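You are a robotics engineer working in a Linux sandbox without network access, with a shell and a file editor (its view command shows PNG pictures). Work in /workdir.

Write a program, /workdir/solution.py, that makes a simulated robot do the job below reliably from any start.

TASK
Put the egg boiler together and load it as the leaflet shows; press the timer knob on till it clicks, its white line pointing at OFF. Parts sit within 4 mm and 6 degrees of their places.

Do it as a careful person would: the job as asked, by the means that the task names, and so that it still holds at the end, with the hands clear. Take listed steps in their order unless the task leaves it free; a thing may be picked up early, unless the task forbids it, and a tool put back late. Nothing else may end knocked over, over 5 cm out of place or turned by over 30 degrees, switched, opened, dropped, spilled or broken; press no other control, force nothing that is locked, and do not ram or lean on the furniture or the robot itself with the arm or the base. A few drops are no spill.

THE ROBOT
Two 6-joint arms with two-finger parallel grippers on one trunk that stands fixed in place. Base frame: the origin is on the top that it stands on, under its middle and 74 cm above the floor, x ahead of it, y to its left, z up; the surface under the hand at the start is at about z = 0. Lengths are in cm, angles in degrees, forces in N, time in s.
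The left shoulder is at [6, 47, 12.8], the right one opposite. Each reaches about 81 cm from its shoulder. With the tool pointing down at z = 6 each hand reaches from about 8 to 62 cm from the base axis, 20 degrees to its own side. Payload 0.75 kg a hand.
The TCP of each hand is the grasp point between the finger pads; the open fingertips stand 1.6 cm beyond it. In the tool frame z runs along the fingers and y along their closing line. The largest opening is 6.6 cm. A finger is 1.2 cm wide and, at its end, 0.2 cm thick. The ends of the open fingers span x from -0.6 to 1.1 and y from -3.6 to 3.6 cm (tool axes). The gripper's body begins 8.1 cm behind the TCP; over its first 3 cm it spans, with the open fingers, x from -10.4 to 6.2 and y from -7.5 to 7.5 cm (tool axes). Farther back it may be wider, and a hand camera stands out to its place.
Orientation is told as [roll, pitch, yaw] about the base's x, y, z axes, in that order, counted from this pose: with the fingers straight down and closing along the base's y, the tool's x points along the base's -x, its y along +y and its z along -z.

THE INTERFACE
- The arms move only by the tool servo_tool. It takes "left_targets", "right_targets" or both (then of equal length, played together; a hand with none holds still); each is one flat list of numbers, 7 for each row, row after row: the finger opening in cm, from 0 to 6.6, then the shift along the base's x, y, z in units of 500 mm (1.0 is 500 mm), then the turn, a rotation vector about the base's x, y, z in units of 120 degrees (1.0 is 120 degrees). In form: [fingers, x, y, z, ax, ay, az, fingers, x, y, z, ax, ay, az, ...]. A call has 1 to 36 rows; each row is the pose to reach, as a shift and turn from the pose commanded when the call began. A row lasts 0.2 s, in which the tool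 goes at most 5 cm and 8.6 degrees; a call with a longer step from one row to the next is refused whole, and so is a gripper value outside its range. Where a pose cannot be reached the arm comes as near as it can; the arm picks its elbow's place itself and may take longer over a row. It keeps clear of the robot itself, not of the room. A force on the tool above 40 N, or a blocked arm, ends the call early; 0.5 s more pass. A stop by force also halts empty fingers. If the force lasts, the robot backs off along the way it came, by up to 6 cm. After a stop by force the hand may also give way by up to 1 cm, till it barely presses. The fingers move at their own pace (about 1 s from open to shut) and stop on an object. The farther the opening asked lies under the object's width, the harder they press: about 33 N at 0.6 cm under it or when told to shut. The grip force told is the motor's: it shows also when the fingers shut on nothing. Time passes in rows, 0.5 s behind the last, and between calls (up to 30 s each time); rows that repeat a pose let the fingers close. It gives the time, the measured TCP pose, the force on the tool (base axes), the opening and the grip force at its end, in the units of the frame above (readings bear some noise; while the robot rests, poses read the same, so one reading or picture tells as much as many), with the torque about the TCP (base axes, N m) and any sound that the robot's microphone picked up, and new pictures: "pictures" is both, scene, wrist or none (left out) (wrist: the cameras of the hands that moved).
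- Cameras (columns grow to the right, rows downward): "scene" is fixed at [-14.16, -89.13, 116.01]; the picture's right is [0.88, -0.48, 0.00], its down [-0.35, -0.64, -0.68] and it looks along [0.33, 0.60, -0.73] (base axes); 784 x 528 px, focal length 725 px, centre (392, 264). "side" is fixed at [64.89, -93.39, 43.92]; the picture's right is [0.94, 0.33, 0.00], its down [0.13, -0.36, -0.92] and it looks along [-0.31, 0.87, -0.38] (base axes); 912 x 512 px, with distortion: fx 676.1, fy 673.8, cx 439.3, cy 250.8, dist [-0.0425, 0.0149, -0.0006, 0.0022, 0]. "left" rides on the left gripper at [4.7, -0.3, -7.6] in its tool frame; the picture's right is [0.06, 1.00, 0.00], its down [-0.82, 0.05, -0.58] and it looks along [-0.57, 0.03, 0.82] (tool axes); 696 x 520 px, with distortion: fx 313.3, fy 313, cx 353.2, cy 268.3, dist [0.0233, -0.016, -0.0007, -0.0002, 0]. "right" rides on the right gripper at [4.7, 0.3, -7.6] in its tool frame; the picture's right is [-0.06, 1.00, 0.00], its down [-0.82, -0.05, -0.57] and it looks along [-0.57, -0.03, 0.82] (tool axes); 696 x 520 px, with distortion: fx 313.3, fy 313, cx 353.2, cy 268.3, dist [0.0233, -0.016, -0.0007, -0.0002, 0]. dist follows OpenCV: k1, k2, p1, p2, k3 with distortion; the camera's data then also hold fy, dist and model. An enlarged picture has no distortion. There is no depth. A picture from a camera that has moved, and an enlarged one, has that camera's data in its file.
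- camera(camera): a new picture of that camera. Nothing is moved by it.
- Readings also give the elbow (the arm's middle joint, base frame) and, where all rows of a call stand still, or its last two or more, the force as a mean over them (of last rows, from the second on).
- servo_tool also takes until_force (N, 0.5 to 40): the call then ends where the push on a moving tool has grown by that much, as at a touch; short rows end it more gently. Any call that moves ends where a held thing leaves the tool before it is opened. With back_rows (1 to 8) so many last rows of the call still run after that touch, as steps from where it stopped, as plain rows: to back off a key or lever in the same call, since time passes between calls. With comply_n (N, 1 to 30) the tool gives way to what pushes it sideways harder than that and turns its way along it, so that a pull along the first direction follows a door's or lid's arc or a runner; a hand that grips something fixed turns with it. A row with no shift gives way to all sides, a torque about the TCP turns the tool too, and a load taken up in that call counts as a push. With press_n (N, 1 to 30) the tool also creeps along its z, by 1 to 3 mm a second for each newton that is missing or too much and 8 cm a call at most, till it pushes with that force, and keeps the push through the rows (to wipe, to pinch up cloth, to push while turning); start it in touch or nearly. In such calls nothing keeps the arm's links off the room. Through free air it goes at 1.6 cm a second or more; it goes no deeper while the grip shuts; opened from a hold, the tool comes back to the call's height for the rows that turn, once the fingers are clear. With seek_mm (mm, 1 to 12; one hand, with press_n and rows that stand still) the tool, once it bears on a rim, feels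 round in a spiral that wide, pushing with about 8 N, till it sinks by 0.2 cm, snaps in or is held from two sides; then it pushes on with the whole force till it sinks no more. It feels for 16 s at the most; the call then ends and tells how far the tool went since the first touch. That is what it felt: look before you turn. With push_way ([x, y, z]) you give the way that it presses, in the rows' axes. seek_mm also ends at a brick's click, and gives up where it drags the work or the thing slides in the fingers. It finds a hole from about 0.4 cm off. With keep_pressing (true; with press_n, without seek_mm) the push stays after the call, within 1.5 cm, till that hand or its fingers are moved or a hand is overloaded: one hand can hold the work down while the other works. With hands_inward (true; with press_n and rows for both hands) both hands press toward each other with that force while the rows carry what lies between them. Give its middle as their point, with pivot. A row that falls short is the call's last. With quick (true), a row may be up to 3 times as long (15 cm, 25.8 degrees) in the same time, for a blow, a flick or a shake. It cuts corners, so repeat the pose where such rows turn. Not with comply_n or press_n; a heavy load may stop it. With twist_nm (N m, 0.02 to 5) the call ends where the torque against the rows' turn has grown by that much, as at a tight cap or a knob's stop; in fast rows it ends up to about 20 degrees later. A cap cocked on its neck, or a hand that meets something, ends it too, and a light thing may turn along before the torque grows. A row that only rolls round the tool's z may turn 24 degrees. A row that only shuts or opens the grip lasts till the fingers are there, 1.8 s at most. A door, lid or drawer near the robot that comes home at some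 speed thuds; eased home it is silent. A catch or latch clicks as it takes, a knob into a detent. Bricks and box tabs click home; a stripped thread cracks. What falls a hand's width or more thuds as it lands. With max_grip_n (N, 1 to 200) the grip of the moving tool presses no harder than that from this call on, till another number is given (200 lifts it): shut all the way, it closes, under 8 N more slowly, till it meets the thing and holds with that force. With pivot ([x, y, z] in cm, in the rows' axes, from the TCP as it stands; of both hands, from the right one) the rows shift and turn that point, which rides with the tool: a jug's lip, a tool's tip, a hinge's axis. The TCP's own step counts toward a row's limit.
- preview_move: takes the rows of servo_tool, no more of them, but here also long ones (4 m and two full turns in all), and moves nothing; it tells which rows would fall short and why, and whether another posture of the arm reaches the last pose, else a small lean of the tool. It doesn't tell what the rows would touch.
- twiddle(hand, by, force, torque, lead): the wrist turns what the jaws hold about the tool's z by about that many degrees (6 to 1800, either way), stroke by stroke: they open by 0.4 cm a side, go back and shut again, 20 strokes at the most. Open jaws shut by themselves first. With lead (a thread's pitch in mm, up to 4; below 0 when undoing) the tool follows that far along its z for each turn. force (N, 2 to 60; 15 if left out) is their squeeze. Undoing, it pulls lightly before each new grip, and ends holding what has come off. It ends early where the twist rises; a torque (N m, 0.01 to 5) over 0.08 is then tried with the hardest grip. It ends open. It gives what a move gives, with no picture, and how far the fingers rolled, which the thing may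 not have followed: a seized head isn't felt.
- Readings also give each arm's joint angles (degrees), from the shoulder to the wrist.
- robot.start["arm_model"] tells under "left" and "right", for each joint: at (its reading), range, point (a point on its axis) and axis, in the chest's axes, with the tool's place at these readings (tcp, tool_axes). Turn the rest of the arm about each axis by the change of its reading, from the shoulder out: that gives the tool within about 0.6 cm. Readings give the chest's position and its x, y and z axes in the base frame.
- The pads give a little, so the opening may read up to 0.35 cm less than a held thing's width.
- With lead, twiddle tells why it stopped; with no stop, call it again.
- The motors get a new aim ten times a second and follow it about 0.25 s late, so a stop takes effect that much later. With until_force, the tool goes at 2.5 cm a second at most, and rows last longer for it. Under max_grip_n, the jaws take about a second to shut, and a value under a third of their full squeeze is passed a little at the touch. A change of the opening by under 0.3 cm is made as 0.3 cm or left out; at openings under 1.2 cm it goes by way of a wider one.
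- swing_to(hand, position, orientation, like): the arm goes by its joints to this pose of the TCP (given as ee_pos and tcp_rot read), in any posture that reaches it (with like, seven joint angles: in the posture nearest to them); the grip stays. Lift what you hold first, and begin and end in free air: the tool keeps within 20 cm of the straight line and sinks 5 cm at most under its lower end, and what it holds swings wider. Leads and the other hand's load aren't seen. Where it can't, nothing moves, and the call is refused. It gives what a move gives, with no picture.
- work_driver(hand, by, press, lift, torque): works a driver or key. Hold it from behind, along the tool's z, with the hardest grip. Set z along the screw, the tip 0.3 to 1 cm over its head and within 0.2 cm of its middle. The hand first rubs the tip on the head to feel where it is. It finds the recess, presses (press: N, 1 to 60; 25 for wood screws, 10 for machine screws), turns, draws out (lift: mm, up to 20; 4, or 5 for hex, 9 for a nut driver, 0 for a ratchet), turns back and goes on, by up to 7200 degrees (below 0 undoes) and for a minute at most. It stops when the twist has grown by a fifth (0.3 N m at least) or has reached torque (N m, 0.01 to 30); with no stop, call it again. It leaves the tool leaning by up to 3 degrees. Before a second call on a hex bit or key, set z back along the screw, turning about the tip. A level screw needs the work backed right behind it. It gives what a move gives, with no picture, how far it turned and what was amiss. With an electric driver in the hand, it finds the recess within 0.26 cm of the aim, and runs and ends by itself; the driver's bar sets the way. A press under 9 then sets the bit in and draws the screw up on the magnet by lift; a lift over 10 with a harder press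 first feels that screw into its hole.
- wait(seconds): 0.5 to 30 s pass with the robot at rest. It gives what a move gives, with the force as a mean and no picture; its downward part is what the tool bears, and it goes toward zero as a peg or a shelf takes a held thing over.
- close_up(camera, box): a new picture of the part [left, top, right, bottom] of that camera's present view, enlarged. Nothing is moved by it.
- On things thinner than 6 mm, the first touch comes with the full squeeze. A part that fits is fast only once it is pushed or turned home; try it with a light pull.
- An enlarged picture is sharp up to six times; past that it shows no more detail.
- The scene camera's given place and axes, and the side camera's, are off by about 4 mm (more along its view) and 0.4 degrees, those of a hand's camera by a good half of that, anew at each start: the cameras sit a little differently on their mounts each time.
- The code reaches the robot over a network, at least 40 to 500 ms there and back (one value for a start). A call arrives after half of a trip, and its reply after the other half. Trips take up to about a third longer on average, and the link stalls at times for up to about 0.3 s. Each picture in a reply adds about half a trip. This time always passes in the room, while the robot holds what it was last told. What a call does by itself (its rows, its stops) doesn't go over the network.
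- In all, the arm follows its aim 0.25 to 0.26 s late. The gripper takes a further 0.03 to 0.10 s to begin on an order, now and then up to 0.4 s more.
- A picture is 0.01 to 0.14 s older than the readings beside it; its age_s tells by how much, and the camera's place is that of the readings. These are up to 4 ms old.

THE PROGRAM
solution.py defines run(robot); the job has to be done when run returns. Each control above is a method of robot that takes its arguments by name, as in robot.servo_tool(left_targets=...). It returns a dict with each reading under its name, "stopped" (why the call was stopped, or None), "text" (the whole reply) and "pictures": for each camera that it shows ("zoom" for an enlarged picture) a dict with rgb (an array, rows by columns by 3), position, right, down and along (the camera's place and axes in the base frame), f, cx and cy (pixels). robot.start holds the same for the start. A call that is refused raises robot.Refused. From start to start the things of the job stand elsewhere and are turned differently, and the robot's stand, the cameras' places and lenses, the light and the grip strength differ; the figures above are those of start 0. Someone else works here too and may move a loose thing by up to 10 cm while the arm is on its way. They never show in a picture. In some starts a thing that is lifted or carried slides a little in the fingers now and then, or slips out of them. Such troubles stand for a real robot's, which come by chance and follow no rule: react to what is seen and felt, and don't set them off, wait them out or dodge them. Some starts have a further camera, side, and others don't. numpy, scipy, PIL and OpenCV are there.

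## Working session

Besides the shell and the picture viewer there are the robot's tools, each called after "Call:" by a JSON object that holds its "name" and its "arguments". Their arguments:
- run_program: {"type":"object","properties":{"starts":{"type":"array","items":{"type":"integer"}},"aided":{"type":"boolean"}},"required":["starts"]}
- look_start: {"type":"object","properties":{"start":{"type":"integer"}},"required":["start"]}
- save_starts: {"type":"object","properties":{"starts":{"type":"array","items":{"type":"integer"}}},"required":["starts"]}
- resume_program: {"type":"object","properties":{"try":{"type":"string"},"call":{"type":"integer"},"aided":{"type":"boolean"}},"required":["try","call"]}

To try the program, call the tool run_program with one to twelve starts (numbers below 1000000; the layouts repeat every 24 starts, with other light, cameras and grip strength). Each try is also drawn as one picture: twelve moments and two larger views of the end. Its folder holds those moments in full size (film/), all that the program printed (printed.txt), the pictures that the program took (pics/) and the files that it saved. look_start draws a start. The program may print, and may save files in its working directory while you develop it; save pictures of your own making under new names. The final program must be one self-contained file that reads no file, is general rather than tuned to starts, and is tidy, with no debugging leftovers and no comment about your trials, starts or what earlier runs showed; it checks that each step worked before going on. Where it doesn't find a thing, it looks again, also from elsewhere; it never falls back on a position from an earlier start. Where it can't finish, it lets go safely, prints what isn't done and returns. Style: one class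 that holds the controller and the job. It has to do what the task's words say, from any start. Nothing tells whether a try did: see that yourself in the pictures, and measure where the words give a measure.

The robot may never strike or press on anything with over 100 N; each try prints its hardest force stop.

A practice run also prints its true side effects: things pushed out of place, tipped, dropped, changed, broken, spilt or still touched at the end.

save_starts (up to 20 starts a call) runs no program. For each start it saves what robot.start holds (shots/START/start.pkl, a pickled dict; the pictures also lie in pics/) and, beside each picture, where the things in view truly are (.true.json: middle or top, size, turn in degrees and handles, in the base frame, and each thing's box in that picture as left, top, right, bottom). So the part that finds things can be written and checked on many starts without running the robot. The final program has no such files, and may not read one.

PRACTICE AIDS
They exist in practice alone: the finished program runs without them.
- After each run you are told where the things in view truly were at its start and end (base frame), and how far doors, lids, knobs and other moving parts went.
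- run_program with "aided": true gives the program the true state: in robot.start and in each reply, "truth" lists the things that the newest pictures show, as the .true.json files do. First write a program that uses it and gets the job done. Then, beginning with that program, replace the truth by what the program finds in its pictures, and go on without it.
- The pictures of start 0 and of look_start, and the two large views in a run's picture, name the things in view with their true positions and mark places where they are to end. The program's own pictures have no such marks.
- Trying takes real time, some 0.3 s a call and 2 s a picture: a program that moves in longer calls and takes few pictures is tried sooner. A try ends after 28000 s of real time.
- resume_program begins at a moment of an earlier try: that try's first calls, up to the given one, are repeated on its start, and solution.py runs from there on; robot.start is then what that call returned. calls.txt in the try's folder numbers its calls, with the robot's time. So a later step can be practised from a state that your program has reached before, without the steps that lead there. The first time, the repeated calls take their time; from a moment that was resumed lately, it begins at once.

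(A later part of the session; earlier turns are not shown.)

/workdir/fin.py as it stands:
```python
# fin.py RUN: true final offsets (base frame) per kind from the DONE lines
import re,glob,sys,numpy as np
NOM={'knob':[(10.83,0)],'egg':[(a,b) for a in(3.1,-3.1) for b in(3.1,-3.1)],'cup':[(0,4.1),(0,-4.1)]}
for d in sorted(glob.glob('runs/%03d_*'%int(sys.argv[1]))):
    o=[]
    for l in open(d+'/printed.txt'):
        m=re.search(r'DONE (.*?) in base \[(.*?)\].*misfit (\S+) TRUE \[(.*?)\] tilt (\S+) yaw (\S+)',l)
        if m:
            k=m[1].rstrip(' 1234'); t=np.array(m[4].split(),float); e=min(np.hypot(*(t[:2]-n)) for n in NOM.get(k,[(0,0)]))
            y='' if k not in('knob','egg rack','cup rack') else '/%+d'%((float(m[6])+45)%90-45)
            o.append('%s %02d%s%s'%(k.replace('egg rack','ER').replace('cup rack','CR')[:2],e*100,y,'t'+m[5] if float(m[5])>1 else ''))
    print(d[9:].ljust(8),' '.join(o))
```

Call:
{"name": "run_program", "arguments": {"starts": [34,13,48,49,50,51,52,53,54,55,56,59], "aided": true}}

```text
start 34: the program ran to its end; ended at 839 s after 536 calls; force stops 0; side effects: none; picture: runs/026_start34/film.png
truly, at the start (base frame, cm): egg boiler base middle [38.9, -1.9, 3.9], turned -91.0 degrees; water dish middle [26.5, -38.5, 1.6], turned -90.0 degrees; red egg rack middle [29.1, 19.6, 3.4], turned -91.0 degrees; white egg middle [18.8, 44.6, 2.0], turned -110.0 degrees; white egg middle [34.2, 48.4, 2.2], turned -154.0 degrees; white egg middle [25.1, 33.7, 4.3], turned -91.0 degrees; white egg middle [31.9, 33.6, 4.3], turned -91.0 degrees; steam ring middle [50.9, 43.7, 3.9], turned 77.0 degrees; white cup rack middle [28.4, -20.3, 3.1], turned -90.0 degrees; poaching cup middle [43.3, 20.9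, 2.2], turned -91.0 degrees; poaching cup middle [49.8, 15.3, 2.2], turned -91.0 degrees; boiler lid middle [53.6, -34.9, 5.0], turned 100.0 degrees; timer knob middle [39.9, -15.5, 1.7], turned -107.0 degrees; green drying board middle [37.4, 28.0, 1.2], turned -91.0 degrees; red napkin middle [30.8, -57.2, 2.1], its own corners [[31.3, -55.2, 0.1], [40.4, -59.6, 0.2], [37.1, -49.0, 0.1], [20.7, -53.4, 0.1]], 33% lying open; green drying board middle [36.6, -28.5, 0.4], turned -90.0 degrees
truly, at the end (base frame, cm): egg boiler base middle [38.9, -1.9, 3.9], turned -91.0 degrees; water dish middle [41.5, -1.9, 4.8], turned -110.0 degrees; red egg rack middle [41.5, -1.9, 9.6], turned -90.0 degrees; white egg middle [38.4, -5.0, 9.1], turned 30.0 degrees; white egg middle [44.6, -5.0, 9.2], turned 136.0 degrees; white egg middle [38.5, 1.3, 9.2], turned -131.0 degrees; white egg middle [44.7, 1.2, 9.2], turned -174.0 degrees; steam ring middle [41.4, -1.9, 10.4], turned 48.0 degrees; white cup rack middle [41.2, -2.0, 15.3], turned -90.0 degrees; poaching cup middle [41.3, 2.1, 13.6], turned -109.0 degrees; poaching cup middle [41.2, -6.1, 13.6], turned -102.0 degrees; boiler lid middle [41.3, -2.0, 17.2], turned 141.0 degrees; timer knob middle [30.6, -1.8, 3.9], turned -92.0 degrees; red napkin middle [30.8, -57.2, 2.1], its own corners [[31.3, -55.2, 0.1], [40.4, -59.6, 0.2], [37.1, -49.0, 0.1], [20.7, -53.4, 0.1]], 33% lying open; green drying board middle [37.4, 28.0, 1.2], turned -91.0 degrees; green drying board middle [36.6, -28.5, 0.4], turned -90.0 degrees
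9 TRUE [ 0.1   0.06 17.2 ] tilt 0 yaw -128.0
[535 z215] travel left [26.   43.01 27.79] q [-13. -19.  97.   1. 100.  -1.] miss [ 0.57  0.23 -0.54] 4.4s cpu 0.0
[536 z215] travel right [ 26.   -42.99  27.79] q [ 13. -19.  96.  -3. 102.   2.] miss [ 0.52 -0.13 -0.74] 3.5s cpu 0.0
The egg boiler is put together and loaded.
offsets {'left': array([ 1.15,  0.17, -0.16, -1.29,  0.87,  0.83]), 'right': array([-0.86,  0.3 , -0.43,  3.01, -0.85, -1.68])}
real 1455 s {'servo_tool': 847, 'close_up': 255}

start 13: the program ran to its end; ended at 682 s after 448 calls; force stops 0; side effects: none; picture: runs/026_start13/film.png
truly, at the start (base frame, cm): egg boiler base middle [37.3, 0.7, 3.9], turned -92.0 degrees; water dish middle [26.8, -35.1, 1.6], turned 8.0 degrees; red egg rack middle [29.3, 19.5, 3.4], turned -90.0 degrees; white egg middle [25.1, 40.4, 4.3], turned -90.0 degrees; white egg middle [29.6, 49.5, 2.3], turned -6.0 degrees; white egg middle [16.2, 33.1, 2.9], turned 165.0 degrees; white egg middle [31.9, 33.6, 4.3], turned -90.0 degrees; steam ring middle [54.8, 36.4, 4.1], turned -1.0 degrees; white cup rack middle [26.6, -18.3, 3.1], turned -90.0 degrees; poaching cup middle [41.6, 17.8, 2.2], turned 111.0 degrees; poaching cup middle [50.0, 15.5, 2.2], turned -90.0 degrees; boiler lid middle [50.5, -38.6, 4.8], turned 84.0 degrees; timer knob middle [37.1, -13.4, 1.7], turned 15.0 degrees; red napkin middle [30.8, -57.2, 2.1], its own corners [[31.3, -55.2, 0.1], [40.4, -59.6, 0.2], [37.1, -49.0, 0.1], [20.7, -53.4, 0.1]], 33% lying open; green drying board middle [34.8, -26.5, 0.4], turned -90.0 degrees; green drying board middle [37.5, 28.0, 1.2], turned -90.0 degrees
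truly, at the end (base frame, cm): egg boiler base middle [37.3, 0.7, 3.9], turned -92.0 degrees; water dish middle [39.9, 0.7, 4.8], turned 96.0 degrees; red egg rack middle [39.7, 0.7, 9.6], turned -94.0 degrees; white egg middle [36.9, 4.1, 9.2], turned -122.0 degrees; white egg middle [42.6, -2.6, 9.2], turned -81.0 degrees; white egg middle [43.1, 3.6, 9.1], turned -95.0 degrees; white egg middle [36.4, -2.1, 9.2], turned 108.0 degrees; steam ring middle [39.8, 0.6, 10.4], turned -22.0 degrees; white cup rack middle [39.8, 0.7, 15.3], turned -91.0 degrees; poaching cup middle [39.7, -3.3, 13.6], turned 69.0 degrees; poaching cup middle [39.8, 4.8, 13.6], turned -109.0 degrees; boiler lid middle [39.8, 0.6, 17.2], turned 131.0 degrees; timer knob middle [29.0, 1.0, 3.9], turned -92.0 degrees; red napkin middle [30.8, -57.2, 2.1], its own corners [[31.3, -55.2, 0.1], [40.4, -59.6, 0.2], [37.1, -49.0, 0.1], [20.7, -53.4, 0.1]], 33% lying open; green drying board middle [37.5, 28.0, 1.2], turned -90.0 degrees; green drying board middle [34.8, -26.5, 0.4], turned -90.0 degrees
0 TRUE [-0.    0.01 17.2 ] tilt 0 yaw -137.0
[447 z181] travel left [26.01 43.   27.8 ] q [-12. -19.  97.  -0.  98.   3.] miss [ 0.31  0.08 -0.28] 4.3s cpu 0.0
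[448 z181] travel right [ 26.01 -43.    27.8 ] q [ 12. -18.  96.  -3.  99.   3.] miss [ 0.22  0.17 -0.55] 3.7s cpu 0.0
The egg boiler is put together and loaded.
offsets {'left': array([ 0.01,  0.09, -0.18,  0.48,  2.63, -2.9 ]), 'right': array([-1.02, -0.29,  0.19,  2.76,  2.24, -2.88])}
real 1162 s {'servo_tool': 694, 'close_up': 219}

start 48: the program ran to its end; ended at 935 s after 513 calls; force stops 0; side effects: none; picture: runs/026_start48/film.png
truly, at the start (base frame, cm): egg boiler base middle [37.0, 0.0, 3.9], turned -90.0 degrees; water dish middle [26.2, -39.7, 1.6], turned 11.0 degrees; red egg rack middle [29.3, 19.5, 3.4], turned -90.0 degrees; white egg middle [19.3, 47.0, 2.1], turned -174.0 degrees; white egg middle [31.9, 40.4, 4.3], turned -90.0 degrees; white egg middle [17.3, 30.6, 2.2], turned 89.0 degrees; white egg middle [31.9, 33.6, 4.3], turned -90.0 degrees; steam ring middle [50.9, 42.9, 4.0], turned -137.0 degrees; white cup rack middle [27.4, -19.5, 3.1], turned -90.0 degrees; poaching cup middle [43.5, 21.0, 2.2], turned -90.0 degrees; poaching cup middle [45.2, 13.2, 2.2], turned 102.0 degrees; boiler lid middle [50.6, -36.0, 5.0], turned 55.0 degrees; timer knob middle [40.7, -12.2, 1.7], turned -37.0 degrees; green drying board middle [37.5, 28.0, 1.2], turned -90.0 degrees; green drying board middle [35.7, -27.7, 0.4], turned -90.0 degrees; egg boiler leaflet middle [66.6, -1.6, 13.3], turned -90.0 degrees
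truly, at the end (base frame, cm): egg boiler base middle [36.9, 0.1, 3.9], turned -91.0 degrees; water dish middle [39.4, 0.0, 4.8], turned 90.0 degrees; red egg rack middle [39.5, -0.1, 9.6], turned -90.0 degrees; white egg middle [36.4, -3.1, 9.1], turned 90.0 degrees; white egg middle [36.4, 3.1, 9.2], turned -129.0 degrees; white egg middle [42.6, -3.2, 9.2], turned 170.0 degrees; white egg middle [42.6, 3.0, 9.2], turned -131.0 degrees; steam ring middle [39.5, 0.0, 10.4], turned -166.0 degrees; white cup rack middle [39.6, 0.0, 15.3], turned -90.0 degrees; poaching cup middle [39.6, 4.2, 13.6], turned -123.0 degrees; poaching cup middle [39.6, -4.0, 13.6], turned 83.0 degrees; boiler lid middle [39.5, 0.0, 17.2], turned 95.0 degrees; timer knob middle [28.7, 0.3, 3.9], turned -91.0 degrees; red napkin middle [30.8, -57.2, 2.1], its own corners [[31.3, -55.2, 0.1], [40.4, -59.6, 0.2], [37.1, -49.0, 0.1], [20.7, -53.4, 0.1]], 33% lying open; green drying board middle [37.5, 28.0, 1.2], turned -90.0 degrees; green drying board middle [35.7, -27.7, 0.4], turned -90.0 degrees
1 TRUE [-0.1   0.05 17.2 ] tilt 0 yaw -174.0
[512 z206] travel left [26.   43.01 27.81] q [-12. -18.  96.   1. 101.   2.] miss [ 0.18 -0.03 -0.72] 4.9s cpu 0.0
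[513 z206] travel right [ 26.   -42.99  27.81] q [ 12. -19.  96.  -3. 102.   4.] miss [ 0.32  0.14 -0.8 ] 3.8s cpu 0.0
The egg boiler is put together and loaded.
offsets {'left': array([ 0.52, -0.14,  0.14, -0.6 ,  0.09, -1.59]), 'right': array([-0.93, -0.19, -0.03,  2.71, -0.46, -3.84])}
real 1565 s {'servo_tool': 871, 'close_up': 273}

start 49: the program ran to its end; ended at 737 s after 507 calls; force stops 0; side effects: none; picture: runs/026_start49/film.png
truly, at the start (base frame, cm): egg boiler base middle [37.0, 0.0, 3.9], turned -90.0 degrees; water dish middle [27.8, -35.3, 1.6], turned 160.0 degrees; red egg rack middle [30.6, 19.9, 3.4], turned -94.0 degrees; white egg middle [18.9, 42.4, 2.9], turned -30.0 degrees; white egg middle [31.9, 40.4, 4.3], turned -90.0 degrees; white egg middle [17.6, 16.5, 2.9], turned -104.0 degrees; white egg middle [31.9, 33.6, 4.3], turned -90.0 degrees; steam ring middle [51.5, 41.7, 4.0], turned -95.0 degrees; white cup rack middle [29.3, -19.8, 3.1], turned -90.0 degrees; poaching cup middle [43.5, 21.0, 2.2], turned -90.0 degrees; poaching cup middle [50.0, 15.5, 2.2], turned -90.0 degrees; boiler lid middle [51.2, -31.7, 5.0], turned 97.0 degrees; timer knob middle [51.3, 3.4, 0.9], turned 2.0 degrees; red napkin middle [30.8, -57.2, 2.1], its own corners [[31.3, -55.2, 0.1], [40.4, -59.6, 0.2], [37.1, -49.0, 0.1], [20.7, -53.4, 0.1]], 33% lying open; green drying board middle [37.5, 28.0, 1.2], turned -90.0 degrees; green drying board middle [37.5, -28.0, 0.4], turned -90.0 degrees
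truly, at the end (base frame, cm): egg boiler base middle [37.0, 0.0, 3.9], turned -90.0 degrees; water dish middle [39.6, -0.1, 4.8], turned 120.0 degrees; red egg rack middle [39.5, 0.1, 9.6], turned -90.0 degrees; white egg middle [36.4, 3.2, 9.2], turned 130.0 degrees; white egg middle [42.6, 3.2, 9.2], turned -170.0 degrees; white egg middle [42.6, -3.0, 9.1], turned -150.0 degrees; white egg middle [36.4, -3.0, 9.1], turned 120.0 degrees; steam ring middle [39.5, 0.0, 10.4], turned -125.0 degrees; white cup rack middle [39.5, 0.1, 15.3], turned -90.0 degrees; poaching cup middle [39.5, 4.2, 13.6], turned -118.0 degrees; poaching cup middle [39.4, -3.9, 13.6], turned -118.0 degrees; boiler lid middle [39.5, 0.1, 17.2], turned 128.0 degrees; timer knob middle [28.7, 0.0, 3.9], turned -91.0 degrees; red napkin middle [30.8, -57.2, 2.1], its own corners [[31.3, -55.2, 0.1], [40.4, -59.6, 0.2], [37.1, -49.0, 0.1], [20.7, -53.4, 0.1]], 33% lying open; green drying board middle [37.5, 28.0, 1.2], turned -90.0 degrees; green drying board middle [37.5, -28.0, 0.4], turned -90.0 degrees
0.41 TRUE [ 0.  -0.1 17.2] tilt 0 yaw -142.0
[506 z210] travel left [26.   43.01 27.8 ] q [-12. -19.  96.  -2. 100.   1.] miss [ 0.31  0.09 -0.51] 4.0s cpu 0.0
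[507 z210] travel right [ 26.   -42.99  27.8 ] q [ 11. -19.  96.  -2. 102.  -1.] miss [ 0.31  0.14 -0.68] 3.6s cpu 0.0
The egg boiler is put together and loaded.
offsets {'left': array([-0.07, -0.14,  0.3 ,  1.97,  0.53, -1.11]), 'right': array([-0.13,  0.08, -0.74,  1.66, -0.39,  1.35])}
real 1297 s {'servo_tool': 774, 'close_up': 242}

start 50: the program ran to its end; ended at 877 s after 461 calls; force stops 0; side effects: none; picture: runs/026_start50/film.png
truly, at the start (base frame, cm): egg boiler base middle [38.2, -0.1, 3.9], turned -86.0 degrees; water dish middle [25.1, -37.8, 1.6], turned -94.0 degrees; red egg rack middle [29.3, 19.5, 3.4], turned -90.0 degrees; white egg middle [16.5, 28.7, 2.2], turned 78.0 degrees; white egg middle [31.9, 40.4, 4.3], turned -90.0 degrees; white egg middle [17.8, 22.6, 2.9], turned -64.0 degrees; white egg middle [31.9, 33.6, 4.3], turned -90.0 degrees; steam ring middle [52.6, 35.2, 4.2], turned -91.0 degrees; white cup rack middle [28.3, -19.8, 3.1], turned -94.0 degrees; poaching cup middle [43.5, 21.0, 2.2], turned -90.0 degrees; poaching cup middle [50.0, 15.5, 2.2], turned -90.0 degrees; boiler lid middle [49.8, -37.5, 5.0], turned 176.0 degrees; timer knob middle [38.9, -21.9, 1.7], turned -44.0 degrees; green drying board middle [37.5, 28.0, 1.2], turned -90.0 degrees; green drying board middle [35.8, -28.6, 0.4], turned -94.0 degrees; egg boiler leaflet middle [67.5, 0.6, 13.3], turned -91.0 degrees
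truly, at the end (base frame, cm): egg boiler base middle [38.2, -0.1, 3.9], turned -86.0 degrees; water dish middle [40.8, 0.1, 4.8], turned -10.0 degrees; red egg rack middle [40.7, 0.1, 9.6], turned -87.0 degrees; white egg middle [44.0, -2.8, 9.1], turned -177.0 degrees; white egg middle [37.4, 3.0, 9.2], turned -117.0 degrees; white egg middle [37.8, -3.2, 9.2], turned 167.0 degrees; white egg middle [43.6, 3.4, 9.1], turned -117.0 degrees; steam ring middle [40.9, 0.0, 10.4], turned -86.0 degrees; white cup rack middle [40.8, 0.1, 15.3], turned -87.0 degrees; poaching cup middle [40.6, 4.1, 13.6], turned -118.0 degrees; poaching cup middle [41.1, -3.9, 13.6], turned -117.0 degrees; boiler lid middle [40.9, -0.1, 17.2], turned -159.0 degrees; timer knob middle [30.0, -0.7, 3.9], turned -84.0 degrees; red napkin middle [30.8, -57.2, 2.1], its own corners [[31.3, -55.2, 0.1], [40.4, -59.6, 0.2], [37.1, -49.0, 0.1], [20.7, -53.4, 0.1]], 33% lying open; green drying board middle [35.8, -28.6, 0.4], turned -94.0 degrees; green drying board middle [37.5, 28.0, 1.2], turned -90.0 degrees
61 TRUE [-0.19  0.19 17.2 ] tilt 0 yaw -73.0
[460 z179] travel left [26.   43.01 27.8 ] q [-13. -18.  97.   3.  99.   1.] miss [ 0.38  0.13 -0.02] 5.4s cpu 0.0
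[461 z179] travel right [ 26.   -42.99  27.8 ] q [ 12. -19.  97.  -2.  99.   1.] miss [ 0.39  0.15 -0.35] 3.9s cpu 0.0
The egg boiler is put together and loaded.
offsets {'left': array([ 1.16, -0.26,  0.15, -2.94,  1.7 , -0.98]), 'right': array([-0.86, -0.17, -0.04,  2.12,  1.6 , -0.69])}
real 1511 s {'servo_tool': 832, 'close_up': 281}

start 51: the program ran to its end; ended at 705 s after 465 calls; force stops 0; side effects: none; picture: runs/026_start51/film.png
truly, at the start (base frame, cm): egg boiler base middle [37.0, 0.0, 3.9], turned -90.0 degrees; water dish middle [25.4, -40.3, 1.6], turned 2.0 degrees; red egg rack middle [28.5, 19.3, 3.4], turned -92.0 degrees; white egg middle [16.8, 35.2, 2.2], turned -90.0 degrees; white egg middle [31.8, 40.1, 4.3], turned -92.0 degrees; white egg middle [24.8, 33.5, 4.3], turned -92.0 degrees; white egg middle [31.6, 33.3, 4.3], turned -92.0 degrees; steam ring middle [48.9, 39.0, 4.1], turned 15.0 degrees; white cup rack middle [27.5, -20.4, 3.1], turned -88.0 degrees; poaching cup middle [42.8, 20.3, 2.2], turned -92.0 degrees; poaching cup middle [49.1, 14.6, 2.2], turned -92.0 degrees; boiler lid middle [43.8, -35.5, 5.0], turned -88.0 degrees; timer knob middle [39.1, -17.7, 1.7], turned 68.0 degrees; red napkin middle [30.8, -57.2, 2.1], its own corners [[31.3, -55.2, 0.1], [40.4, -59.6, 0.2], [37.1, -49.0, 0.1], [20.7, -53.4, 0.1]], 33% lying open; green drying board middle [36.0, -28.3, 0.4], turned -88.0 degrees; green drying board middle [37.0, 27.5, 1.2], turned -92.0 degrees
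truly, at the end (base frame, cm): egg boiler base middle [37.0, 0.0, 3.9], turned -90.0 degrees; water dish middle [39.5, 0.1, 4.8], turned 92.0 degrees; red egg rack middle [39.4, -0.1, 9.6], turned -90.0 degrees; white egg middle [42.5, -3.3, 9.2], turned -173.0 degrees; white egg middle [36.3, 3.0, 9.2], turned -109.0 degrees; white egg middle [42.5, 3.0, 9.2], turned 158.0 degrees; white egg middle [36.3, -3.2, 9.2], turned 119.0 degrees; steam ring middle [39.5, 0.0, 10.4], turned -23.0 degrees; white cup rack middle [39.5, 0.0, 15.3], turned -90.0 degrees; poaching cup middle [39.5, 4.0, 13.6], turned -111.0 degrees; poaching cup middle [39.4, -4.0, 13.6], turned -112.0 degrees; boiler lid middle [39.6, 0.0, 17.2], turned -66.0 degrees; timer knob middle [28.7, 0.0, 3.9], turned -89.0 degrees; red napkin middle [30.8, -57.2, 2.1], its own corners [[31.3, -55.2, 0.1], [40.4, -59.6, 0.2], [37.1, -49.0, 0.1], [20.7, -53.4, 0.1]], 33% lying open; green drying board middle [36.0, -28.3, 0.4], turned -88.0 degrees; green drying board middle [37.0, 27.5, 1.2], turned -92.0 degrees
t 0.42 TRUE [-0.1  0.  17.2] tilt 0 yaw 24.0
[464 z179] travel left [26.   42.99 27.8 ] q [-13. -18.  96.   1. 100.   1.] miss [ 0.3   0.11 -0.43] 4.0s cpu 0.0
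[465 z179] travel right [ 26.   -43.01  27.8 ] q [ 10. -18.  96.   3. 102.   2.] miss [ 0.15 -0.07 -0.39] 3.5s cpu 0.0
The egg boiler is put together and loaded.
offsets {'left': array([ 0.93, -0.4 ,  0.21, -0.94,  1.08, -0.6 ]), 'right': array([ 1.37,  0.12, -0.46, -2.58, -1.17, -2.21])}
real 1336 s {'servo_tool': 696, 'close_up': 196}

start 52: the program ran to its end; ended at 733 s after 480 calls; force stops 0; side effects: none; picture: runs/026_start52/film.png
truly, at the start (base frame, cm): egg boiler base middle [35.1, -0.9, 3.9], turned -89.0 degrees; water dish middle [25.1, -38.0, 1.6], turned -13.0 degrees; red egg rack middle [28.9, 19.0, 3.4], turned -91.0 degrees; white egg middle [25.0, 40.0, 4.3], turned -91.0 degrees; white egg middle [31.8, 39.9, 4.3], turned -91.0 degrees; white egg middle [16.3, 33.8, 2.3], turned -22.0 degrees; white egg middle [31.7, 33.1, 4.3], turned -91.0 degrees; steam ring middle [50.4, 37.9, 4.1], turned -18.0 degrees; white cup rack middle [28.8, -19.8, 3.1], turned -89.0 degrees; poaching cup middle [43.1, 20.3, 2.2], turned -91.0 degrees; poaching cup middle [49.5, 14.7, 2.2], turned -91.0 degrees; boiler lid middle [52.5, -38.9, 4.8], turned -174.0 degrees; timer knob middle [52.3, -17.9, 1.7], turned -176.0 degrees; green drying board middle [37.2, 27.4, 1.2], turned -91.0 degrees; green drying board middle [37.0, -27.9, 0.4], turned -89.0 degrees; egg boiler leaflet middle [66.7, -4.5, 13.3], turned -88.0 degrees
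truly, at the end (base frame, cm): egg boiler base middle [35.1, -0.9, 3.9], turned -89.0 degrees; water dish middle [37.7, -0.9, 4.8], turned -3.0 degrees; red egg rack middle [37.6, -0.9, 9.6], turned -92.0 degrees; white egg middle [34.6, 2.3, 9.1], turned -121.0 degrees; white egg middle [40.8, 2.1, 9.2], turned 159.0 degrees; white egg middle [40.6, -4.1, 9.2], turned 142.0 degrees; white egg middle [34.4, -3.9, 9.1], turned 118.0 degrees; steam ring middle [37.6, -0.9, 10.4], turned -56.0 degrees; white cup rack middle [37.6, -0.8, 15.3], turned -89.0 degrees; poaching cup middle [37.5, 3.2, 13.6], turned -119.0 degrees; poaching cup middle [37.7, -4.9, 13.6], turned -122.0 degrees; boiler lid middle [37.7, -0.9, 17.2], turned -124.0 degrees; timer knob middle [26.9, -1.0, 3.9], turned -88.0 degrees; red napkin middle [30.8, -57.2, 2.1], its own corners [[31.3, -55.2, 0.1], [40.4, -59.6, 0.2], [37.1, -49.0, 0.1], [20.7, -53.4, 0.1]], 33% lying open; green drying board middle [37.2, 27.4, 1.2], turned -91.0 degrees; green drying board middle [37.0, -27.9, 0.4], turned -89.0 degrees
34 TRUE [-0.1   0.05 17.2 ] tilt 0 yaw -35.0
[479 z201] travel left [26.01 42.99 27.79] q [-10. -19.  96.  -5. 101.  -1.] miss [ 0.28  0.01 -0.56] 4.0s cpu 0.0
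[480 z201] travel right [ 26.01 -43.01  27.79] q [ 10. -19.  96.   4. 102.  -1.] miss [ 0.49 -0.03 -0.72] 3.4s cpu 0.0
The egg boiler is put together and loaded.
offsets {'left': array([-1.8 ,  0.53, -0.31,  4.86,  0.29,  0.52]), 'right': array([ 1.52,  0.27,  0.1 , -4.05, -0.2 ,  0.93])}
real 1386 s {'servo_tool': 726, 'close_up': 225}

start 53: the program ran to its end; ended at 794 s after 516 calls; force stops 0; side effects: none; picture: runs/026_start53/film.png
truly, at the start (base frame, cm): egg boiler base middle [36.4, 0.0, 3.9], turned -93.0 degrees; water dish middle [25.8, -38.4, 1.6], turned -88.0 degrees; red egg rack middle [29.3, 19.5, 3.4], turned -90.0 degrees; white egg middle [16.1, 37.2, 2.2], turned -89.0 degrees; white egg middle [31.9, 40.4, 4.3], turned -90.0 degrees; white egg middle [16.5, 29.7, 2.9], turned 33.0 degrees; white egg middle [31.9, 33.6, 4.3], turned -90.0 degrees; steam ring middle [50.4, 41.4, 4.0], turned -142.0 degrees; white cup rack middle [26.8, -20.1, 3.1], turned -88.0 degrees; poaching cup middle [43.5, 21.0, 2.2], turned -90.0 degrees; poaching cup middle [50.0, 15.5, 2.2], turned -90.0 degrees; boiler lid middle [50.5, -42.3, 4.7], turned 118.0 degrees; timer knob middle [37.6, -17.1, 1.7], turned -13.0 degrees; green drying board middle [37.5, 28.0, 1.2], turned -90.0 degrees; green drying board middle [35.4, -28.0, 0.4], turned -88.0 degrees; egg boiler leaflet middle [66.1, 4.6, 13.3], turned -92.0 degrees
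truly, at the end (base frame, cm): egg boiler base middle [36.3, 0.0, 3.9], turned -93.0 degrees; water dish middle [38.9, -0.2, 4.8], turned -101.0 degrees; red egg rack middle [38.9, 0.0, 9.6], turned -94.0 degrees; white egg middle [41.8, -3.4, 9.2], turned 57.0 degrees; white egg middle [36.0, 3.3, 9.2], turned 176.0 degrees; white egg middle [42.2, 2.9, 9.2], turned 10.0 degrees; white egg middle [35.6, -2.9, 9.1], turned 116.0 degrees; steam ring middle [38.9, -0.1, 10.4], turned -174.0 degrees; white cup rack middle [39.0, 0.0, 15.3], turned -93.0 degrees; poaching cup middle [39.1, 4.0, 13.6], turned -118.0 degrees; poaching cup middle [38.8, -4.1, 13.6], turned -145.0 degrees; boiler lid middle [39.0, -0.1, 17.2], turned 175.0 degrees; timer knob middle [28.1, 0.4, 3.9], turned -93.0 degrees; red napkin middle [30.8, -57.1, 2.1], its own corners [[31.3, -55.2, 0.1], [40.4, -59.5, 0.2], [37.2, -49.0, 0.1], [20.7, -53.4, 0.1]], 33% lying open; green drying board middle [35.4, -28.0, 0.4], turned -88.0 degrees; green drying board middle [37.5, 28.0, 1.2], turned -90.0 degrees
58 TRUE [-0.2  -0.04 17.2 ] tilt 0 yaw -92.0
[515 z218] travel left [25.99 43.   27.81] q [-10. -19.  97.  -4. 102.  -2.] miss [ 0.39  0.04 -0.45] 4.1s cpu 0.0
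[516 z218] travel right [ 25.99 -43.    27.81] q [ 11. -20.  97.   1. 101.   1.] miss [ 0.53 -0.01 -0.61] 3.5s cpu 0.0
The egg boiler is put together and loaded.
offsets {'left': array([-1.56,  0.51, -0.25,  4.2 , -0.76,  2.2 ]), 'right': array([ 0.46,  0.23, -0.42, -1.42,  0.02, -0.16])}
real 1463 s {'servo_tool': 868, 'close_up': 250}

start 54: the program ran to its end; ended at 615 s after 416 calls; force stops 0; side effects: none; picture: runs/026_start54/film.png
truly, at the start (base frame, cm): egg boiler base middle [39.2, 4.6, 3.9], turned -87.0 degrees; water dish middle [26.5, -32.4, 1.6], turned -90.0 degrees; red egg rack middle [29.3, 24.5, 3.4], turned -90.0 degrees; white egg middle [17.2, 34.3, 2.2], turned 55.0 degrees; white egg middle [31.9, 45.4, 4.3], turned -90.0 degrees; white egg middle [17.3, 24.5, 2.9], turned -172.0 degrees; white egg middle [31.9, 38.6, 4.3], turned -90.0 degrees; steam ring middle [52.2, 46.9, 3.9], turned -63.0 degrees; white cup rack middle [28.5, -14.3, 3.1], turned -90.0 degrees; poaching cup middle [41.9, 26.5, 2.2], turned 114.0 degrees; poaching cup middle [50.0, 20.5, 2.2], turned -90.0 degrees; boiler lid middle [52.2, -35.6, 4.8], turned 52.0 degrees; timer knob middle [47.0, -15.4, 1.7], turned 105.0 degrees; green drying board middle [36.6, -22.5, 0.4], turned -90.0 degrees; green drying board middle [37.5, 33.0, 1.2], turned -90.0 degrees; egg boiler leaflet middle [65.6, 10.4, 13.3], turned -91.0 degrees
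truly, at the end (base frame, cm): egg boiler base middle [39.2, 4.6, 3.9], turned -87.0 degrees; water dish middle [41.7, 4.8, 4.8], turned -49.0 degrees; red egg rack middle [41.8, 4.9, 9.6], turned -87.0 degrees; white egg middle [45.1, 1.9, 9.2], turned 110.0 degrees; white egg middle [38.6, 7.8, 9.2], turned -167.0 degrees; white egg middle [38.9, 1.6, 9.2], turned -110.0 degrees; white egg middle [44.8, 8.1, 9.2], turned -130.0 degrees; steam ring middle [41.8, 4.8, 10.4], turned -89.0 degrees; white cup rack middle [41.9, 4.9, 15.3], turned -87.0 degrees; poaching cup middle [41.7, 9.0, 13.6], turned 88.0 degrees; poaching cup middle [42.1, 0.9, 13.6], turned -118.0 degrees; boiler lid middle [41.8, 4.7, 17.2], turned 125.0 degrees; timer knob middle [31.0, 4.2, 3.9], turned -87.0 degrees; red napkin middle [30.8, -52.2, 2.1], its own corners [[31.3, -50.2, 0.1], [40.4, -54.6, 0.2], [37.1, -44.0, 0.1], [20.7, -48.4, 0.1]], 33% lying open; green drying board middle [37.5, 33.0, 1.2], turned -90.0 degrees; green drying board middle [36.6, -22.5, 0.4], turned -90.0 degrees
9 TRUE [-0.1   0.04 17.2 ] tilt 0 yaw -148.0
[415 z177] travel left [26.02 43.01 27.82] q [-11. -19.  96.   0. 101.   1.] miss [ 0.28  0.08 -0.42] 3.9s cpu 0.0
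[416 z177] travel right [ 26.02 -42.99  27.82] q [ 11. -19.  96.   2. 101.   2.] miss [ 0.52  0.03 -0.96] 3.5s cpu 0.0
The egg boiler is put together and loaded.
offsets {'left': array([-0.12,  0.1 , -0.3 , -0.42, -0.22, -0.32]), 'right': array([ 0.21, -0.09, -0.14, -1.49,  1.07, -1.96])}
real 1017 s {'servo_tool': 580, 'close_up': 195}

start 55: the program ran to its end; ended at 706 s after 402 calls; force stops 0; side effects: none; picture: runs/026_start55/film.png
truly, at the start (base frame, cm): egg boiler base middle [40.3, 5.0, 3.9], turned -87.0 degrees; water dish middle [27.4, -31.3, 1.6], turned 17.0 degrees; red egg rack middle [29.3, 24.5, 3.4], turned -90.0 degrees; white egg middle [25.1, 45.4, 4.3], turned -90.0 degrees; white egg middle [31.9, 45.4, 4.3], turned -90.0 degrees; white egg middle [25.1, 38.6, 4.3], turned -90.0 degrees; white egg middle [31.9, 38.6, 4.3], turned -90.0 degrees; steam ring middle [55.2, 41.6, 4.1], turned 35.0 degrees; white cup rack middle [27.1, -14.7, 3.1], turned -88.0 degrees; poaching cup middle [43.5, 26.0, 2.2], turned -90.0 degrees; poaching cup middle [50.4, 22.9, 2.2], turned 92.0 degrees; boiler lid middle [43.2, -30.0, 5.0], turned -88.0 degrees; timer knob middle [40.0, -9.5, 1.7], turned -63.0 degrees; red napkin middle [30.8, -52.2, 2.1], its own corners [[31.3, -50.2, 0.1], [40.4, -54.6, 0.2], [37.1, -44.0, 0.1], [20.7, -48.4, 0.1]], 33% lying open; green drying board middle [37.5, 33.0, 1.2], turned -90.0 degrees; green drying board middle [35.5, -22.7, 0.4], turned -88.0 degrees
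truly, at the end (base frame, cm): egg boiler base middle [40.3, 4.9, 3.9], turned -87.0 degrees; water dish middle [42.9, 5.0, 4.8], turned 12.0 degrees; red egg rack middle [43.0, 5.1, 9.6], turned -86.0 degrees; white egg middle [39.7, 8.0, 9.2], turned -126.0 degrees; white egg middle [45.9, 8.4, 9.2], turned 172.0 degrees; white egg middle [40.1, 1.8, 9.2], turned -38.0 degrees; white egg middle [46.3, 2.2, 9.2], turned -167.0 degrees; steam ring middle [42.9, 5.1, 10.4], turned 19.0 degrees; white cup rack middle [42.9, 5.2, 15.3], turned -87.0 degrees; poaching cup middle [42.6, 9.3, 13.6], turned -126.0 degrees; poaching cup middle [43.1, 1.2, 13.6], turned 65.0 degrees; boiler lid middle [42.9, 5.2, 17.2], turned -94.0 degrees; timer knob middle [32.1, 4.5, 3.9], turned -86.0 degrees; red napkin middle [30.8, -52.2, 2.1], its own corners [[31.3, -50.2, 0.1], [40.4, -54.6, 0.2], [37.1, -44.0, 0.1], [20.7, -48.4, 0.1]], 33% lying open; green drying board middle [37.5, 33.0, 1.2], turned -90.0 degrees; green drying board middle [35.5, -22.7, 0.4], turned -88.0 degrees
.48 TRUE [-0.11 -0.16 17.2 ] tilt 0 yaw -7.0
[401 z161] travel left [26.   43.02 27.8 ] q [-10. -18.  96.  -2. 101.   1.] miss [ 0.19 -0.   -0.65] 4.8s cpu 0.0
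[402 z161] travel right [ 26.   -42.98  27.8 ] q [ 11. -19.  96.   0. 100.  -1.] miss [ 0.59  0.17 -0.8 ] 3.8s cpu 0.0
The egg boiler is put together and loaded.
offsets {'left': array([-0.97,  0.09, -0.06,  2.21,  0.17, -0.46]), 'right': array([-0.15,  0.14, -0.51, -0.42,  2.2 ,  0.81])}
real 1101 s {'servo_tool': 610, 'close_up': 232}

start 56: the program ran to its end; ended at 1057 s after 549 calls; force stops 0; side effects: none; picture: runs/026_start56/film.png
truly, at the start (base frame, cm): egg boiler base middle [39.7, -1.3, 3.9], turned -89.0 degrees; water dish middle [24.8, -37.5, 1.6], turned 67.0 degrees; red egg rack middle [29.3, 18.3, 3.4], turned -91.0 degrees; white egg middle [18.1, 38.8, 2.1], turned -88.0 degrees; white egg middle [32.1, 39.2, 4.3], turned -91.0 degrees; white egg middle [22.3, 29.7, 3.7], turned 23.0 degrees; white egg middle [32.0, 32.4, 4.3], turned -91.0 degrees; steam ring middle [50.3, 41.6, 4.0], turned -22.0 degrees; white cup rack middle [29.3, -19.8, 3.1], turned -90.0 degrees; poaching cup middle [43.5, 19.7, 2.2], turned -91.0 degrees; poaching cup middle [50.0, 14.1, 2.2], turned -91.0 degrees; boiler lid middle [45.0, -35.5, 5.0], turned -90.0 degrees; timer knob middle [49.2, -17.3, 1.7], turned 77.0 degrees; green drying board middle [37.6, 26.7, 1.2], turned -91.0 degrees; green drying board middle [37.5, -28.0, 0.4], turned -90.0 degrees; egg boiler leaflet middle [67.3, -1.0, 13.3], turned -89.0 degrees
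truly, at the end (base frame, cm): egg boiler base middle [39.7, -1.3, 3.9], turned -89.0 degrees; water dish middle [42.2, -1.3, 4.8], turned 48.0 degrees; red egg rack middle [42.2, -1.4, 9.6], turned -89.0 degrees; white egg middle [45.4, -4.5, 9.1], turned -179.0 degrees; white egg middle [39.1, 1.7, 9.2], turned -141.0 degrees; white egg middle [45.3, 1.7, 9.2], turned 81.0 degrees; white egg middle [39.2, -4.6, 9.2], turned 106.0 degrees; steam ring middle [42.2, -1.2, 10.4], turned -48.0 degrees; white cup rack middle [42.3, -1.1, 15.3], turned -88.0 degrees; poaching cup middle [42.2, 3.0, 13.6], turned -138.0 degrees; poaching cup middle [42.3, -5.3, 13.6], turned -99.0 degrees; boiler lid middle [42.3, -1.2, 17.2], turned -70.0 degrees; timer knob middle [31.4, -1.5, 3.9], turned -89.0 degrees; red napkin middle [30.8, -57.2, 2.1], its own corners [[31.3, -55.2, 0.1], [40.4, -59.6, 0.2], [37.1, -49.0, 0.1], [20.7, -53.4, 0.1]], 33% lying open; green drying board middle [37.4, 26.7, 1.2], turned -90.0 degrees; green drying board middle [37.5, -28.0, 0.4], turned -90.0 degrees
.32 TRUE [-0.1  -0.05 17.2 ] tilt 0 yaw 19.0
[548 z212] travel left [25.97 43.   27.81] q [-13. -19.  96.   3. 101.  -1.] miss [ 0.36  0.23 -0.67] 5.3s cpu 0.0
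[549 z212] travel right [ 25.97 -43.    27.81] q [ 12. -19.  95.  -2. 103.  -1.] miss [ 0.51  0.19 -0.85] 3.8s cpu 0.0
The egg boiler is put together and loaded.
offsets {'left': array([ 1.2 , -0.16, -0.19, -2.8 , -0.49,  1.17]), 'right': array([-0.8 , -0.4 ,  0.36,  1.69, -1.11,  1.3 ])}
real 1772 s {'servo_tool': 984, 'close_up': 317}

start 59: the program ran to its end; ended at 671 s after 428 calls; force stops 0; side effects: none; picture: runs/026_start59/film.png
truly, at the start (base frame, cm): egg boiler base middle [37.0, 0.0, 3.9], turned -90.0 degrees; water dish middle [29.2, -34.6, 1.6], turned 110.0 degrees; red egg rack middle [29.2, 19.6, 3.4], turned -89.0 degrees; white egg middle [24.5, 40.4, 4.3], turned -89.0 degrees; white egg middle [32.1, 50.0, 2.2], turned 4.0 degrees; white egg middle [18.6, 32.3, 2.9], turned -134.0 degrees; white egg middle [31.5, 33.7, 4.3], turned -89.0 degrees; steam ring middle [51.5, 39.9, 4.0], turned -102.0 degrees; white cup rack middle [26.8, -17.8, 3.1], turned 5.0 degrees; poaching cup middle [43.3, 21.4, 2.2], turned -89.0 degrees; poaching cup middle [46.2, 13.9, 2.2], turned -95.0 degrees; boiler lid middle [52.4, -41.5, 4.8], turned -31.0 degrees; timer knob middle [49.4, -21.7, 1.7], turned 111.0 degrees; green drying board middle [37.2, 28.2, 1.2], turned -89.0 degrees; green drying board middle [37.5, -28.0, 0.4], turned -90.0 degrees; egg boiler leaflet middle [66.3, 1.8, 13.3], turned -88.0 degrees
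truly, at the end (base frame, cm): egg boiler base middle [37.0, 0.0, 3.9], turned -90.0 degrees; water dish middle [39.4, 0.0, 4.8], turned -170.0 degrees; red egg rack middle [39.4, 0.1, 9.6], turned -89.0 degrees; white egg middle [36.3, 3.1, 9.2], turned -130.0 degrees; white egg middle [42.6, -3.0, 9.2], turned 166.0 degrees; white egg middle [42.5, 3.2, 9.2], turned 177.0 degrees; white egg middle [36.4, -3.1, 9.2], turned 96.0 degrees; steam ring middle [39.4, 0.0, 10.4], turned -130.0 degrees; white cup rack middle [39.4, 0.0, 15.3], turned 90.0 degrees; poaching cup middle [39.3, 4.1, 13.6], turned -106.0 degrees; poaching cup middle [39.4, -4.0, 13.6], turned -125.0 degrees; boiler lid middle [39.3, 0.1, 17.2], turned 29.0 degrees; timer knob middle [28.7, 0.0, 3.9], turned -87.0 degrees; red napkin middle [30.8, -57.1, 2.1], its own corners [[31.3, -55.2, 0.1], [40.4, -59.5, 0.2], [37.2, -49.0, 0.1], [20.7, -53.4, 0.1]], 33% lying open; green drying board middle [37.2, 28.2, 1.2], turned -89.0 degrees; green drying board middle [37.5, -28.0, 0.4], turned -90.0 degrees
 0.54 TRUE [ 0.2 -0.1 17.2] tilt 0 yaw 119.0
[427 z170] travel left [25.99 43.01 27.8 ] q [-12. -19.  96.   3. 101.  -0.] miss [ 0.25 -0.01 -0.38] 4.5s cpu 0.0
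[428 z170] travel right [ 25.99 -42.99  27.8 ] q [ 13. -19.  97.  -2. 101.   1.] miss [ 0.48 -0.16 -0.43] 3.5s cpu 0.0
The egg boiler is put together and loaded.
offsets {'left': array([ 1.43, -0.09,  0.17, -3.67, -0.54,  1.56]), 'right': array([-1.09, -0.48, -0.12,  2.49, -0.15, -0.17])}
real 1134 s {'servo_tool': 692, 'close_up': 218}
```

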